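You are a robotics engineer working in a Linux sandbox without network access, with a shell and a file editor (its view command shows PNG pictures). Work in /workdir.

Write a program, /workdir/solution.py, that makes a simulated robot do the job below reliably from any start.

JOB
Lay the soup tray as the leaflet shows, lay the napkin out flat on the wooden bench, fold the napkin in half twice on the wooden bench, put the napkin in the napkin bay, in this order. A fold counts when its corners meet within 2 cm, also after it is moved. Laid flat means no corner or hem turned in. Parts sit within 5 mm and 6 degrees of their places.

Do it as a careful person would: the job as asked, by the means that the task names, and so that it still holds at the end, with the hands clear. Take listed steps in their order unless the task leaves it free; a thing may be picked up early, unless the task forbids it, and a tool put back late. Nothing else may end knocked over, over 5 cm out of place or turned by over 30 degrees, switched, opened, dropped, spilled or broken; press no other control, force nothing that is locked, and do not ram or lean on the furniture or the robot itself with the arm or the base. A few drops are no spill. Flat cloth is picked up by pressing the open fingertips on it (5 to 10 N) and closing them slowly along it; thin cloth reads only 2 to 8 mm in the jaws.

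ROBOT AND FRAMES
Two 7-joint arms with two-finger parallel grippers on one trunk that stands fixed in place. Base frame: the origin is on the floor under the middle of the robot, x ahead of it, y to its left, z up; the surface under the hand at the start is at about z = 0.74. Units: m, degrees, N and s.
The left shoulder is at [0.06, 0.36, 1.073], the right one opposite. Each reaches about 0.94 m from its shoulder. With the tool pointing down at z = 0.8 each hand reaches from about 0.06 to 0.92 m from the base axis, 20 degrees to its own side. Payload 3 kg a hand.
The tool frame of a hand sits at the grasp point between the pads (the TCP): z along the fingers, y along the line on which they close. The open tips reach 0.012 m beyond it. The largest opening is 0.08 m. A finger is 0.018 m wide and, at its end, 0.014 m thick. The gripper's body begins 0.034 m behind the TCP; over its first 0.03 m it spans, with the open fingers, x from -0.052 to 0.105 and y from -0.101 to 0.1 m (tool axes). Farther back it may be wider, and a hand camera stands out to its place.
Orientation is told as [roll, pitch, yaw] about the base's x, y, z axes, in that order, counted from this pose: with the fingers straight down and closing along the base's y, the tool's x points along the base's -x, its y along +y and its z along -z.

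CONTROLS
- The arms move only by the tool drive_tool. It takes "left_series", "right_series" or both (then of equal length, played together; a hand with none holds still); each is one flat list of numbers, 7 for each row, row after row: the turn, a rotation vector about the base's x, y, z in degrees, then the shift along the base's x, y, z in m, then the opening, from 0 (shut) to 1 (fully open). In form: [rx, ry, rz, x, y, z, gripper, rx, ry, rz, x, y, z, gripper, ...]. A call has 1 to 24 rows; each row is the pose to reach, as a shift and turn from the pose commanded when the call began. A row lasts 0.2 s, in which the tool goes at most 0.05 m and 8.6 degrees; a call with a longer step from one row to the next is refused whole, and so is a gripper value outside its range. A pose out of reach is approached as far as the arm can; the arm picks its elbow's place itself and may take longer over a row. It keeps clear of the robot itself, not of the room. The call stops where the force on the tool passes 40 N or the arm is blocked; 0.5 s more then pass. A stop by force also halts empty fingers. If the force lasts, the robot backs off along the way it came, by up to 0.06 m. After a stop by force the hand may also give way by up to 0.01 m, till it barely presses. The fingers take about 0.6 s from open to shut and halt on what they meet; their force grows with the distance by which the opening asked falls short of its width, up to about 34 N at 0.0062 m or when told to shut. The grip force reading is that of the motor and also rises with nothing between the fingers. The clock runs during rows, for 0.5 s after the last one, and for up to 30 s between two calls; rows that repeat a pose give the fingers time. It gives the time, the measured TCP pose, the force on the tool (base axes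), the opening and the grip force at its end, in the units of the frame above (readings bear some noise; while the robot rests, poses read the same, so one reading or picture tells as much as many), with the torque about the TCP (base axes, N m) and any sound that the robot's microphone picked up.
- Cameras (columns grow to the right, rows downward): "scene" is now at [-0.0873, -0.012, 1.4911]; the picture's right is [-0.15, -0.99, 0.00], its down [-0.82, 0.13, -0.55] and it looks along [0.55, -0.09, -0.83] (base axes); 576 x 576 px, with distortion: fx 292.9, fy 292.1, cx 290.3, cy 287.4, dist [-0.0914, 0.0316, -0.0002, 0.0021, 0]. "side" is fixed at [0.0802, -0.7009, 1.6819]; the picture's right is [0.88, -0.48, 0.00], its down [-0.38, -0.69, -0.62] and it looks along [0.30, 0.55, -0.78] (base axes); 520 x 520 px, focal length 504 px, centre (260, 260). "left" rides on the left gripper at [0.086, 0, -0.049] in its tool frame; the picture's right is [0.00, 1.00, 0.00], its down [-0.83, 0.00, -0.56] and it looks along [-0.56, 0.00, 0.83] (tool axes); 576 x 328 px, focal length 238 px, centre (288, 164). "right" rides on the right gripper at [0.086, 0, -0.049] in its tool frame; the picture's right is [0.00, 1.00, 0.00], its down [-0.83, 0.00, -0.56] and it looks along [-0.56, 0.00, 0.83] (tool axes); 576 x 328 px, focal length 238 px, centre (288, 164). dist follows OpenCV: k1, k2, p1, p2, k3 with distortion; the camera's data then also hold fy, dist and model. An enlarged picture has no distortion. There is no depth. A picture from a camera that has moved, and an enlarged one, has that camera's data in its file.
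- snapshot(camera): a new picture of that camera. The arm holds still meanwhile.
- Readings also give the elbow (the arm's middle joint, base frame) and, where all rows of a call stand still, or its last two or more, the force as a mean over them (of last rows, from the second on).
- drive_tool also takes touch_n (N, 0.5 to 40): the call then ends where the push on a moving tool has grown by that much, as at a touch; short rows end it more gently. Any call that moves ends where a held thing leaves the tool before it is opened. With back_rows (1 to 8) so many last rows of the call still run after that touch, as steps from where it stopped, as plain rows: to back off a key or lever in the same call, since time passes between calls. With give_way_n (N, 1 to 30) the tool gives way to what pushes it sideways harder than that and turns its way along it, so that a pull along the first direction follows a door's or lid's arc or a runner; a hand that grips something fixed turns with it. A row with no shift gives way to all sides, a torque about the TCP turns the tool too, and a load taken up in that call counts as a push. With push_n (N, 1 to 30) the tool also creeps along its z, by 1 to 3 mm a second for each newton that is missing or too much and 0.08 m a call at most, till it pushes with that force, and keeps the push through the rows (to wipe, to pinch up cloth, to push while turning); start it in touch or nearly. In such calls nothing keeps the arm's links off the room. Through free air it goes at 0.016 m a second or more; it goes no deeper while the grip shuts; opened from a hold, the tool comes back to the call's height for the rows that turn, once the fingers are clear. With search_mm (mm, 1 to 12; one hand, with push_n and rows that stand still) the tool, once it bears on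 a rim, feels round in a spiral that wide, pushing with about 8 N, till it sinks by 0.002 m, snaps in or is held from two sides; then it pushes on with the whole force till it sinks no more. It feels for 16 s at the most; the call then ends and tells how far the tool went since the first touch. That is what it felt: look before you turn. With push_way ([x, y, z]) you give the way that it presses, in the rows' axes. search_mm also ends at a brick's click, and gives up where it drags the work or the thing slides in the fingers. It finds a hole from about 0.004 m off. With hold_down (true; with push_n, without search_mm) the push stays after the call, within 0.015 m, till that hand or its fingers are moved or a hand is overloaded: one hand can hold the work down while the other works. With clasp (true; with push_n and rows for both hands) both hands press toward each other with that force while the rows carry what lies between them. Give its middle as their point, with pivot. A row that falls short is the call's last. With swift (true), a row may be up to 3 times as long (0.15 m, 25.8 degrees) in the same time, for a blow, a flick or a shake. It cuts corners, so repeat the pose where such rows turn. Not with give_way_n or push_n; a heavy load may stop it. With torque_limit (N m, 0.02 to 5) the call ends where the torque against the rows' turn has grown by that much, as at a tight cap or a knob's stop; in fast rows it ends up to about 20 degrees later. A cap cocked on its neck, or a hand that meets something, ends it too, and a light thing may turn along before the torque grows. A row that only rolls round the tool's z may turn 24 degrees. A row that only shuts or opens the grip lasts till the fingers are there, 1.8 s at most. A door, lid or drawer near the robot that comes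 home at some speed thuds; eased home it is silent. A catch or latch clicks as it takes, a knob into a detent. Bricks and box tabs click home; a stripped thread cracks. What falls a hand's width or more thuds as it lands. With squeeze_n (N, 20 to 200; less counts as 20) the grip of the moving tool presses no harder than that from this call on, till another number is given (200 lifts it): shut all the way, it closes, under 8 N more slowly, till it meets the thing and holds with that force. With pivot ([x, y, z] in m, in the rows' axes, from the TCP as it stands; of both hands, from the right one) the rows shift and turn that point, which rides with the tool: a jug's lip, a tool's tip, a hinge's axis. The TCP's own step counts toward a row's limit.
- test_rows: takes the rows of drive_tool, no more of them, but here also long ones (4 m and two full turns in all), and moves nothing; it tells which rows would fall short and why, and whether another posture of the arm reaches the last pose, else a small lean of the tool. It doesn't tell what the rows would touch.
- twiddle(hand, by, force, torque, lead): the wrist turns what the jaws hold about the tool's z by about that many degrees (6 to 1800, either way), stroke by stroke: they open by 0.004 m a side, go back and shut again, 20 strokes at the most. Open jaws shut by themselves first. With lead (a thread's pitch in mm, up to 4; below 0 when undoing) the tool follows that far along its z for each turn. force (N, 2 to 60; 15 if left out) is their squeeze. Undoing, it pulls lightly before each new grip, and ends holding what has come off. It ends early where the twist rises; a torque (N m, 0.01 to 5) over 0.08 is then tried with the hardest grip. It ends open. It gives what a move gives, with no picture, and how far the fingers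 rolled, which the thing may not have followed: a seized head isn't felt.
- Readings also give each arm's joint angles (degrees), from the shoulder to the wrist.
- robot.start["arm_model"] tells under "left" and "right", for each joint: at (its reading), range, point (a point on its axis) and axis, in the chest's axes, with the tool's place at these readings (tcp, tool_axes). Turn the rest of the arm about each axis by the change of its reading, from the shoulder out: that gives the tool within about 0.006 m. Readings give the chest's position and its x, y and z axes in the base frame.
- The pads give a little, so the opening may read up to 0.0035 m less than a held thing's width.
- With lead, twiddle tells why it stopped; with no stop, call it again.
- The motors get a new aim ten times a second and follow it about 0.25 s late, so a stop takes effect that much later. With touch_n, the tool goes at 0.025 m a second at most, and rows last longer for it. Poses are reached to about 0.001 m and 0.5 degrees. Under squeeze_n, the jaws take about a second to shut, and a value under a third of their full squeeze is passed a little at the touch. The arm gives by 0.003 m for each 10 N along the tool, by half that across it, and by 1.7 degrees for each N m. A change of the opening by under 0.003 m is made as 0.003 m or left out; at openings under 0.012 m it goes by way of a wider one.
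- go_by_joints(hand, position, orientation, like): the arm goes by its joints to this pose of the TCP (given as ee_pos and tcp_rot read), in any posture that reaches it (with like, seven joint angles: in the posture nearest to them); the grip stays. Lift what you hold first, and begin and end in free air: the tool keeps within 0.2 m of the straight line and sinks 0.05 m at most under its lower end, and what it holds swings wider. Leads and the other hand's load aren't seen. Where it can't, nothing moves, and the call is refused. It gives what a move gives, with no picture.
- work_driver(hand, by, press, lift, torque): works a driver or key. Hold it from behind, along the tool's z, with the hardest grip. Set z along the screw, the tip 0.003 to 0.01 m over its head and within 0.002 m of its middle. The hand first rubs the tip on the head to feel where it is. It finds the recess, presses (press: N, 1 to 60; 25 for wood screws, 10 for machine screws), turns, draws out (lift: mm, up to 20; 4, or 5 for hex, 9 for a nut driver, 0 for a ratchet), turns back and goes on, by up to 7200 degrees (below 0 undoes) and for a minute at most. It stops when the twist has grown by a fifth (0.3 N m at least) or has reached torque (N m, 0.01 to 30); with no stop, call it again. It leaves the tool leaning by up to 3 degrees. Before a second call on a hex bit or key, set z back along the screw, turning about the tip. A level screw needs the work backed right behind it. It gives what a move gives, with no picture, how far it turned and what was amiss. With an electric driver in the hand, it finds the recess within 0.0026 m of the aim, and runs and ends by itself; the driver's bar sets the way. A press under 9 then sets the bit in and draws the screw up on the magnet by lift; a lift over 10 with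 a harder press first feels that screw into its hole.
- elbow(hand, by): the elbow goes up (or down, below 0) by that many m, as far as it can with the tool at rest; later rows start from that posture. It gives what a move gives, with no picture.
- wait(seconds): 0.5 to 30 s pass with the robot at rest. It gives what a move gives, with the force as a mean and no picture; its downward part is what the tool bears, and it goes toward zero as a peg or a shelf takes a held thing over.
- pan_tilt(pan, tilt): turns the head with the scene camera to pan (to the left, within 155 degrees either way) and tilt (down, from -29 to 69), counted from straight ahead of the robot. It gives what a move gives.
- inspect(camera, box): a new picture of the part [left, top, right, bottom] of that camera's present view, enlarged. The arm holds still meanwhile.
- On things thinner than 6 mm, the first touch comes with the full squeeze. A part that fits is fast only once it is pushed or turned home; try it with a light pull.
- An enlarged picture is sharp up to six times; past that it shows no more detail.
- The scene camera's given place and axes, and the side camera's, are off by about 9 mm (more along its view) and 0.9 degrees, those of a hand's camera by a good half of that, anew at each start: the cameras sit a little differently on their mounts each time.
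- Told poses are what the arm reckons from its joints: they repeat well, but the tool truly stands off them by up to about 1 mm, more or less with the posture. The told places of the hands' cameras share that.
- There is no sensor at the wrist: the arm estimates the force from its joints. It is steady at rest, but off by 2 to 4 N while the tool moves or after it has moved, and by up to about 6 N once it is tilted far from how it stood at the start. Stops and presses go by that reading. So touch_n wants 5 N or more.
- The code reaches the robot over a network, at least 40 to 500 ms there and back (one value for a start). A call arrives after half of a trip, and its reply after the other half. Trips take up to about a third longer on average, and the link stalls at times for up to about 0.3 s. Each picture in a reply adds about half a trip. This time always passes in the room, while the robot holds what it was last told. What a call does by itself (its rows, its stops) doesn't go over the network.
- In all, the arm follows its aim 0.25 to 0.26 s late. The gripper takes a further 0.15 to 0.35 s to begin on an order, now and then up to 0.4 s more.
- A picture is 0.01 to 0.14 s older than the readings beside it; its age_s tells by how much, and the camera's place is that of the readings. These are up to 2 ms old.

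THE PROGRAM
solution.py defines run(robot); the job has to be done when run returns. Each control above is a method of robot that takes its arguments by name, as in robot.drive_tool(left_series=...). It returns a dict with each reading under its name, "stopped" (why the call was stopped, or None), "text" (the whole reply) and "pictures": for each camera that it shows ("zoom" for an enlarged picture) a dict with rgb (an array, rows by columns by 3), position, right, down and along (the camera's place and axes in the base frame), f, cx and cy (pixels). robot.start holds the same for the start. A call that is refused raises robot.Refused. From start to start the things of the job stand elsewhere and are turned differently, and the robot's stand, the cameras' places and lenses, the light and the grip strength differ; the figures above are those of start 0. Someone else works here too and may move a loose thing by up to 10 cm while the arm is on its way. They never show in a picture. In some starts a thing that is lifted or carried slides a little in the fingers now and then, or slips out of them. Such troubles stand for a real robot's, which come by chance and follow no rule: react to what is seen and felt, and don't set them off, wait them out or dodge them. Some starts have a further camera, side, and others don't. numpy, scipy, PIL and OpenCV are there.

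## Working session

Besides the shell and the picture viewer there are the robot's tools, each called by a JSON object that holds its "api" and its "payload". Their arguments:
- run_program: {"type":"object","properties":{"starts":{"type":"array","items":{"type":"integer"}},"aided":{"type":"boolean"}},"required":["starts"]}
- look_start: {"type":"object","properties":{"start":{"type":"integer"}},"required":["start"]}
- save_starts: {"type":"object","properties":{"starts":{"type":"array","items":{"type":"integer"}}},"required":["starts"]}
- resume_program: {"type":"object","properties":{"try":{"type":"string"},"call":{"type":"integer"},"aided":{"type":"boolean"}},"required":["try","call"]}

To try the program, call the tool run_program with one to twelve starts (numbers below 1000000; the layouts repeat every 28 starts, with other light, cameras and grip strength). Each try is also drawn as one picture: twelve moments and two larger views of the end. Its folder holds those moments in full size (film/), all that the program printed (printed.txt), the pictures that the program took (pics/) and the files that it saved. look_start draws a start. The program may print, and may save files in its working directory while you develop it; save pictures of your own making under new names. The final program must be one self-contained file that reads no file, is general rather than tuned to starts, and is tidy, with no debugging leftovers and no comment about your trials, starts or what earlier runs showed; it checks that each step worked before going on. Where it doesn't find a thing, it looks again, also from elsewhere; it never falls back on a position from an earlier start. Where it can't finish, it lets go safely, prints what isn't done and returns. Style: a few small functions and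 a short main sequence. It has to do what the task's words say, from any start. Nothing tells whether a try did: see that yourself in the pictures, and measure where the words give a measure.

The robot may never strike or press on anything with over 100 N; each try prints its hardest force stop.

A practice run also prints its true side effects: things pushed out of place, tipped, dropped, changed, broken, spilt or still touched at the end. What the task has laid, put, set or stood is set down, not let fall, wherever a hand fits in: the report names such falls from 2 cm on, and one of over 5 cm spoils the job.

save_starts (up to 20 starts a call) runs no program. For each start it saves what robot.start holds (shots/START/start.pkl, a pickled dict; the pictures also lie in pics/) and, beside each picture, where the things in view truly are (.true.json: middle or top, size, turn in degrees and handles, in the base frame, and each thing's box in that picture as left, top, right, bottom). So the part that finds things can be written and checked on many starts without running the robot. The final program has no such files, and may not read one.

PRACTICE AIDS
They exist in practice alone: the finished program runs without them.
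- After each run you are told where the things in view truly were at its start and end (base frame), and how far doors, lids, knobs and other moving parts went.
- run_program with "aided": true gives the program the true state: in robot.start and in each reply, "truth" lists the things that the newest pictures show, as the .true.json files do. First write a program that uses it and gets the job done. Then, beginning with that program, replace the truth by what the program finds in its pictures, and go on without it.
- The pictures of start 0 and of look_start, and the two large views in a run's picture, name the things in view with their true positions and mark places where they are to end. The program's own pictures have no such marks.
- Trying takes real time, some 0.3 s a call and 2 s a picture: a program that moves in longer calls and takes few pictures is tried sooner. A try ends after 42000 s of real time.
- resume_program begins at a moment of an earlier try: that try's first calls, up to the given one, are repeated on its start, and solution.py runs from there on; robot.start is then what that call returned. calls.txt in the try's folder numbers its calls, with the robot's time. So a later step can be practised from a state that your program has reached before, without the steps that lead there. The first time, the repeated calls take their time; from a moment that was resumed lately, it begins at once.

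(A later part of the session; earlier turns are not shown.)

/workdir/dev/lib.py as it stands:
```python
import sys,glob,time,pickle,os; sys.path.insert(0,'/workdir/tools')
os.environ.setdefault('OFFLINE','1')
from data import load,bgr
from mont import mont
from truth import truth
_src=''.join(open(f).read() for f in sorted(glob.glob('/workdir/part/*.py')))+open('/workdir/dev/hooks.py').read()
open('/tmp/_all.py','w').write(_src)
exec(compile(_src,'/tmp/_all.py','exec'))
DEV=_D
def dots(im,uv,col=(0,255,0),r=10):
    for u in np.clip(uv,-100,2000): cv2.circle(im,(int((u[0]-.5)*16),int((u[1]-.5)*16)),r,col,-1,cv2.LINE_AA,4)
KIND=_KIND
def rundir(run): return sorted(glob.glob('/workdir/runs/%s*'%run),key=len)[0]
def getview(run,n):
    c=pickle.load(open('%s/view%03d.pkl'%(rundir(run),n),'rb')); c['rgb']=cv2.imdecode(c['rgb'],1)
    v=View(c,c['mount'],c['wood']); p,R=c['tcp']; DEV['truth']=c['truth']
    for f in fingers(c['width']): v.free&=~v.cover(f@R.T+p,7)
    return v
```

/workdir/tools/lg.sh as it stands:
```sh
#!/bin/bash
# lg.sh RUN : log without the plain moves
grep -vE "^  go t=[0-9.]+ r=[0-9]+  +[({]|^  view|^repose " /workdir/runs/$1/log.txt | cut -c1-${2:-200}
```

View /workdir/view/a.png

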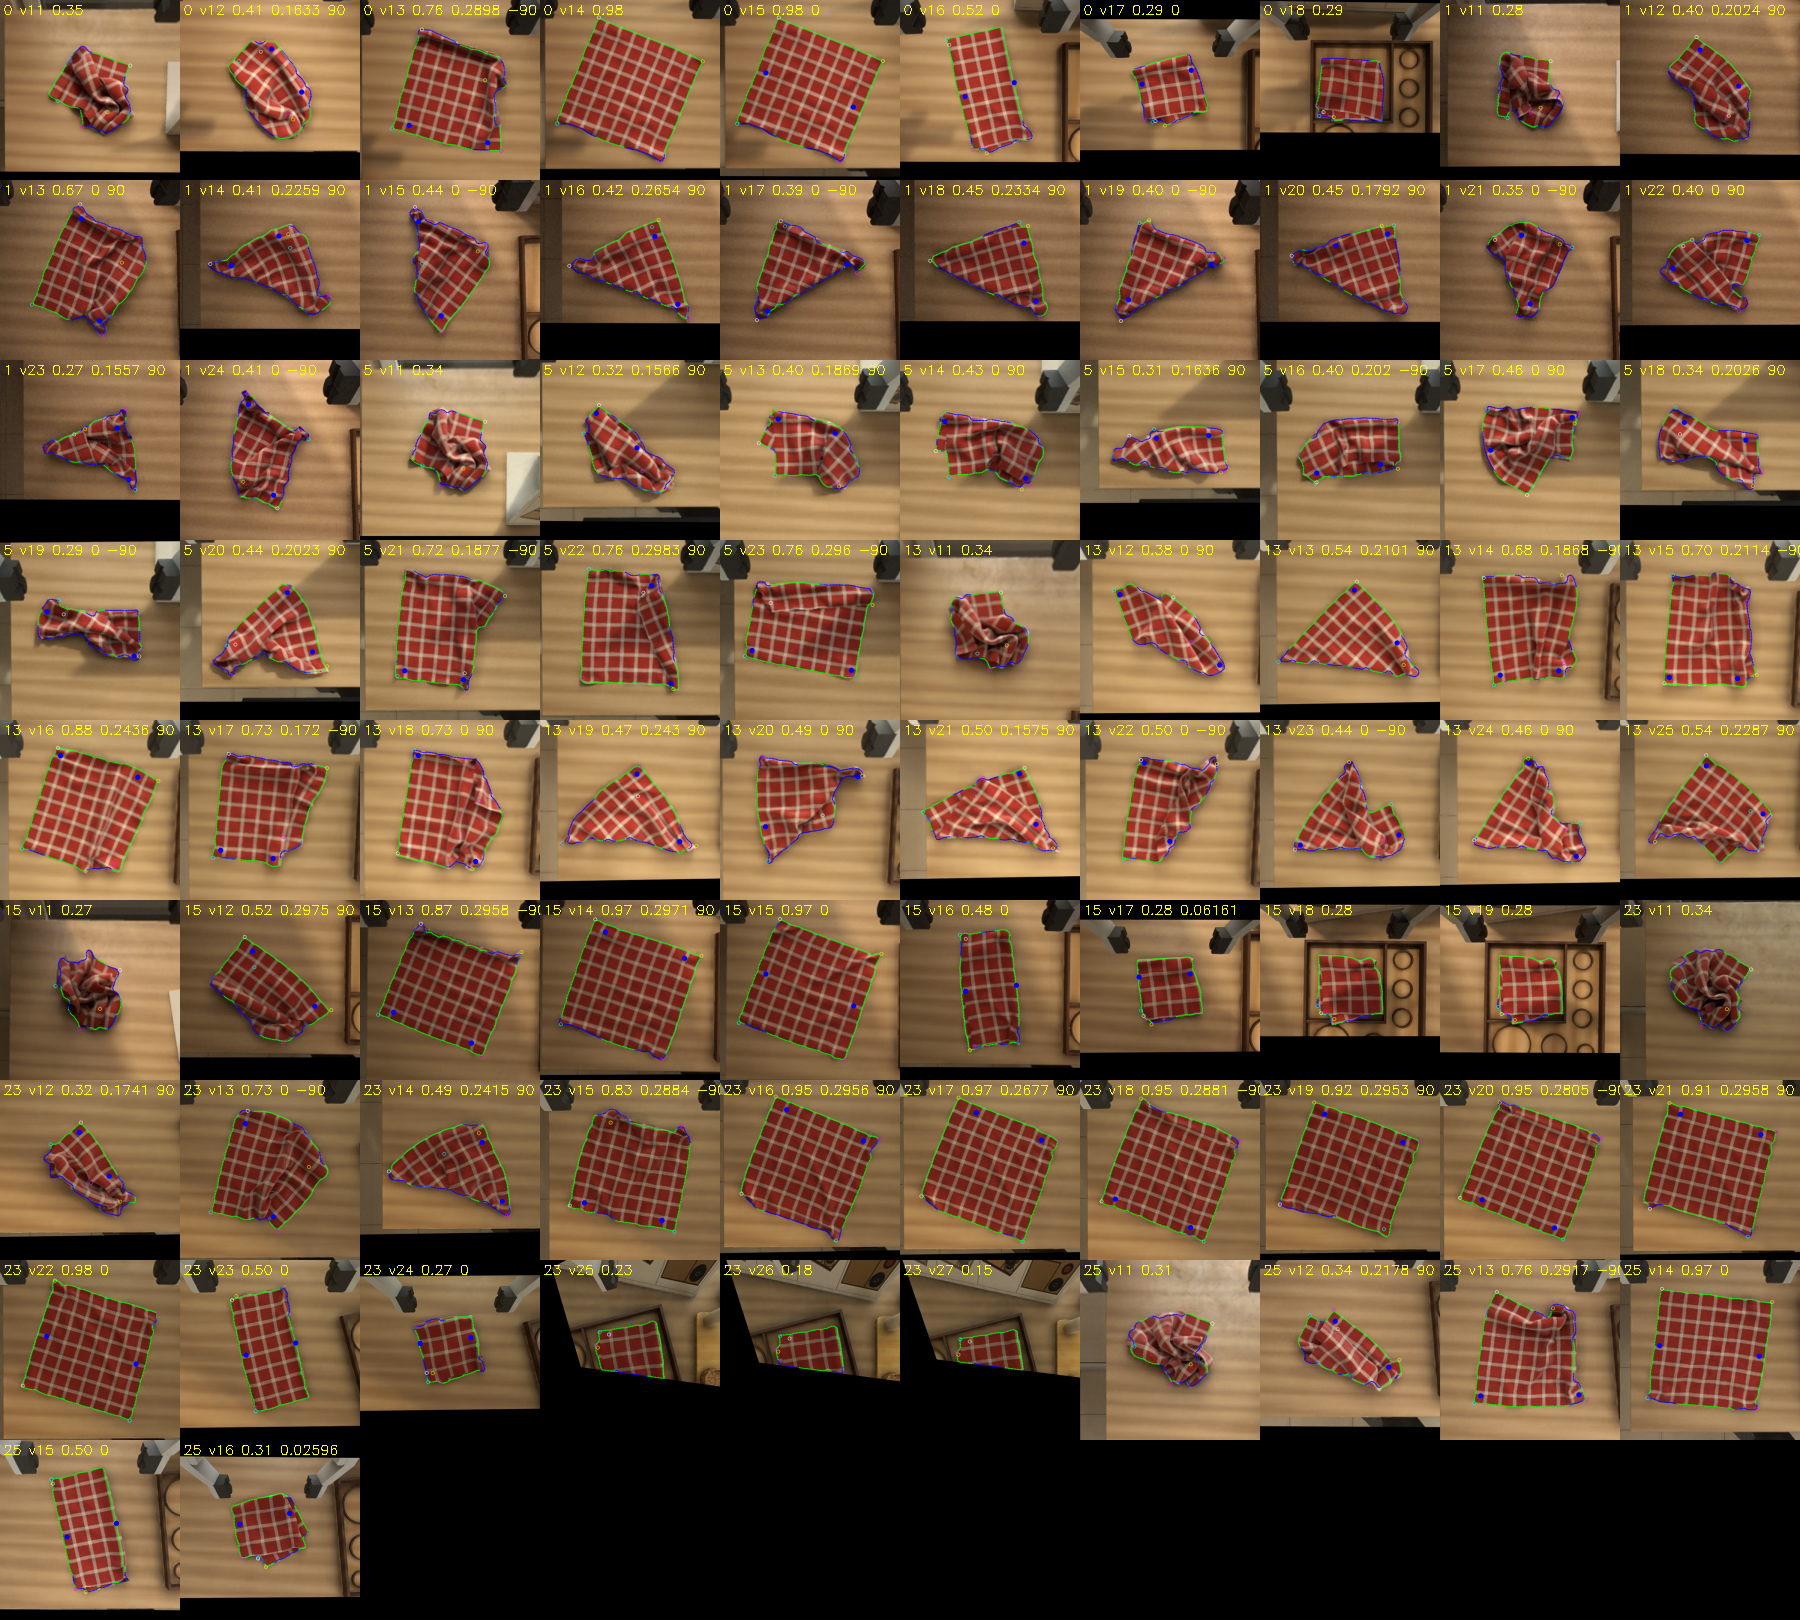

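```bash
cd /workdir; tools/lg.sh 058_start6 230 | grep -E "NAP|C \[" ; echo; tools/lg.sh 059_start6 230 | grep -E "NAP|C \[|side|bay"; cat dev/plan2.py; sed -n 1,60p part/60_laying.py
```

```text
  begin (0.0801 0.0403) NAP open 0.47 top 0.761 d [24, 293, 9, 299, 300, 292] K [[594, 312, 743], [617, 318, 747], [618, 610, 725], [618, 610, 734]]
  edge (0.07 0.0403) NAP open 0.47 top 0.761 d [24, 293, 9, 299, 300, 292] K [[594, 312, 743], [617, 318, 747], [618, 610, 725], [618, 610, 734]]
  face (0.0022 0.0403) NAP open 0.48 top 0.761 d [23, 297, 7, 299, 304, 292] K [[595, 312, 743], [617, 318, 747], [615, 615, 738], [617, 610, 742]]
  apex (0.0022 0.0403) NAP open 0.30 top 0.878 d [23, 211, 10, 213, 218, 205] K [[595, 312, 743], [617, 318, 747], [608, 488, 871], [612, 479, 874]]
  over (0.0022 0.0403) NAP open 0.24 top 0.795 d [26, 61, 56, 17, 72, 27] K [[593, 310, 743], [617, 318, 747], [611, 357, 794], [591, 323, 754]]
  low (0.0026 0.0403) NAP open 0.25 top 0.778 d [23, 37, 28, 9, 32, 17] K [[599, 310, 753], [618, 316, 741], [608, 334, 772], [607, 313, 753]]
  open (0.0163 0.0403) NAP open 0.25 top 0.775 d [22, 14, 12, 12, 22, 12] K [[599, 299, 744], [618, 310, 741], [613, 313, 754], [608, 306, 746]]
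  gone (0.0163 0.0403) NAP open 0.25 top 0.769 d [21, 11, 11, 13, 22, 9] K [[599, 283, 742], [618, 293, 741], [614, 296, 751], [610, 289, 744]]
 sheet v1 share 0.263 whole 1 [0.5374 0.3622] NAP open 0.25 top 0.769 d [21, 11, 11, 13, 22, 9] K [[599, 283, 742], [618, 293, 741], [614, 296, 751], [610, 289, 744]]

 sheet v1 share 0.261 whole 1 [0.5384 0.3633] NAP open 0.25 top 0.769 d [21, 11, 11, 13, 22, 9] K [[599, 283, 742], [618, 293, 741], [614, 296, 751], [610, 289, 744]]
C [0.6151 0.287 0.6121 0.4412 0.4656 0.4405 0.4596 0.2878]
  slide0 (0.0495 0.0403) NAP open 0.25 top 0.770 d [23, 11, 9, 13, 20, 11] K [[598, 283, 744], [618, 293, 741], [613, 295, 751], [609, 289, 745]]
  slide1 (0.0495 0.0403) NAP open 0.25 top 0.771 d [25, 16, 13, 13, 20, 12] K [[605, 597, 746], [595, 616, 733], [592, 612, 748], [599, 606, 739]]
 sheet v2 share 0.250 whole 1 [0.5233 0.5436] NAP open 0.26 top 0.769 d [24, 14, 12, 11, 20, 13] K [[605, 599, 744], [595, 616, 730], [592, 614, 744], [600, 607, 738]]
C [0.5954 0.4668 0.6012 0.6131 0.4479 0.6154 0.4429 0.4704]
  edge (0.0695 0.0403) NAP open 0.26 top 0.769 d [24, 14, 12, 11, 20, 13] K [[605, 599, 744], [595, 616, 730], [592, 614, 744], [600, 607, 738]]
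  face (0.0037 0.0403) NAP open 0.25 top 0.767 d [22, 18, 13, 15, 25, 9] K [[605, 602, 747], [594, 621, 746], [591, 615, 763], [597, 614, 751]]
side 0.01814 L 0.1261
  hang (0.0033 0.0403) NAP open 0.07 top 0.986 d [24, 15, 16, 16, 29, 9] K [[605, 477, 965], [593, 480, 986], [589, 466, 986], [598, 477, 979]]
  above (0.0033 0.0403) NAP open 0.08 top 0.988 d [23, 17, 18, 16, 30, 8] K [[500, -63, 966], [489, -60, 986], [484, -76, 988], [493, -63, 980]]
  low (0.0033 0.0403) NAP open 0.22 top 0.789 d [17, 19, 16, 14, 29, 7] K [[502, 53, 764], [493, 60, 777], [490, 46, 789], [496, 54, 777]]
  open (0.0163 0.0403) NAP open 0.24 top 0.784 d [17, 13, 16, 8, 22, 9] K [[503, 56, 761], [494, 66, 772], [493, 57, 781], [499, 60, 767]]
  gone (0.0163 0.0403) NAP open 0.25 top 0.778 d [20, 9, 10, 5, 14, 15] K [[508, 73, 747], [498, 90, 747], [498, 82, 752], [505, 77, 747]]
bay [0.4145 -0.0085]
 sheet v3 share 0.264 whole 1 [0.4177 0.0233] NAP open 0.25 top 0.778 d [20, 9, 10, 5, 14, 15] K [[508, 73, 747], [498, 90, 747], [498, 82, 752], [505, 77, 747]]
exec(open('/workdir/dev/lib.py').read())
def true_bench(s):
    T={t['name']:t for t in truth(s)}
    b=Bench(None); tr,lf,be=T['soup tray'],T['tray leaflet'],T['wooden bench']
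    b.tray=np.r_[tr['centre'][:2],tr['yaw']]; b.leaflet=np.r_[lf['centre'][:2]-.0965*towards(lf['yaw']+90),lf['yaw']+90]
    b.front=be['top'][0]-.40; b.left=be['top'][1]+.69
    for step in LAYING: b.pieces.append(place_of(b,step))
    return b
if __name__=='__main__':
  os.environ['OFFLINE']='0'
  for s in map(int,sys.argv[1:]):
    b=true_bench(s); t=time.time(); r=b.relief()
    (m,l),(sp,ls)=plan_square(b),plan_strip(b)
    e,w=plan_bay(b,Grip(m,90,.068)); P=shifted(e.poses,(0,0),.006)
    print(s,'sq',m,l,*['%.1f'%effort(r,Grip(m+d*towards(l-90),l,.12).poses) for d in (-.14,0,.13)],'strip',sp,ls,'%.1f %.1f'%(effort(r,Grip(sp,ls,.135,5).poses),effort(r,second_grip(sp,ls,.15).poses,.08)),
      'bay',e,'way %.0f rel %.0f rise %.0f eff %.1f'%(w,w-b.tray[2],1000*(cleared(r,P)['left'][0][2]-P['left'][0][2]),effort(r,shifted(e.poses,(0,0),.15))),'%.1fs'%(time.time()-t))


# ---------------------------------------------------------------- laying the tray

# The width of what the pads hold of each piece, and where they may hold it: how high above the foot, how far off the axis.
WIDTHS = {"coaster": 0.058, "stand": 0.007, "bowl": 0.007, "lid": 0.026, "dish": 0.051, "shaker": 0.034, "tumbler": 0.055}
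HOLDS = {"coaster": [(0.0135, 0), (0.016, 0)], "stand": [(0.021, 0.0415), (0.021, -0.0415)], "bowl": [(0.053, 0.048), (0.053, -0.048)],
         "lid": [(0.036, 0)], "dish": [(0.028, 0)], "shaker": [(0.030, 0), (0.020, 0)], "tumbler": [(0.055, 0), (0.040, 0)]}
BOWL_WALL_SLOPE = 5
# The leaflet's steps: the piece, the ring that it goes in or over, and the height of its foot above the tray's floor.
LAYING = [("coaster", "coaster", 0), ("stand", "stand", 0), ("bowl", "stand", 0.0045), ("lid", "stand", 0.0605),
          ("dish", "dish 1", 0), ("dish", "dish 2", 0), ("dish", "dish 3", 0), ("shaker", "shaker", 0), ("tumbler", "coaster", 0.010)]


def place_of(bench, step):
    """The piece as it is to stand: over its ring, drawn a little towards what it stands on."""
    kind, ring, height = step
    middle = on_tray(bench.tray, RINGS[ring])
    below = [p.middle[:2] for p in bench.pieces if p.kind != kind and p.lowest() < FLOOR + height and distance(p.middle, middle) < 0.005]
    return Piece(kind, at(np.mean([middle] + below[-1:], axis=0), FLOOR + height + SHAPES[kind].height / 2))


def is_in_place(piece, place):
    return piece.kind == place.kind and np.linalg.norm(piece.middle - place.middle) < 0.004 and piece.tilt() < 4.5


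def grip_pose(piece, hold, lean, spin):
    """The tool's pose with its pads on the piece, turned by spin round its axis and by lean round the closing line."""
    height, offset = hold
    level = piece.axes @ tool(spin)
    rotation = level @ turn([1, 0, 0], np.sign(offset) * BOWL_WALL_SLOPE * (piece.kind == "bowl")) @ turn([0, 1, 0], lean)
    return piece.level(height) + offset * level[:, 1] - 0.005 * rotation[:, 2], rotation


def best_spin(relief, piece, hold, lean, play):
    """The cost, pose and opening of the best way round to hold the piece like this."""
    best = (np.inf, None, None)
    for spin in range(0, 360, 6):
        position, rotation = grip_pose(piece, hold, lean, spin)
        slope, steep = abs(angle(rotation[:, 1], UP) - 90), angle(rotation[:, 2], -UP)
        if slope < 20 and steep < 52:
            effort = max(strain("right", position + height * UP, rotation) for height in (0, 0.02))
            for gap in play:
                opening = min(WIDTHS[piece.kind] + gap, FULLY_OPEN)
                cost = relief.crowding(hand_points(opening) @ rotation.T + position) + (play[0] - gap) / 0.008
                cost += 2 * effort ** 2 + 20 * (effort > 1) + slope / 8 + (steep / 30) ** 2
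                cost += abs(np.subtract(*yaw_and_lean("right", position, rotation)[:2])) / 300
                best = min(best, (cost, (position, rotation), opening), key=lambda option: option[0])
    return best


def plan_move(bench, piece, places, leans):
    """The cheapest way to take the piece to one of these (cost, place): cost, grip, opening, place and last pose."""
    relief, holds, best = bench.relief(without=piece), HOLDS[piece.kind], (40,)
    grips = [(*best_spin(relief, piece, hold, lean, (0.018, 0.010)), hold, lean) for hold in holds for lean in leans]
    for cost, grip, opening, hold, lean in sorted(grips, key=lambda option: option[0]):
        cost += hold[0] != holds[0][0]
        for extra, place in places:
            if cost + extra < best[0]:
                more, pose, _ = best_spin(relief, place, hold, lean, (0.009,))
```

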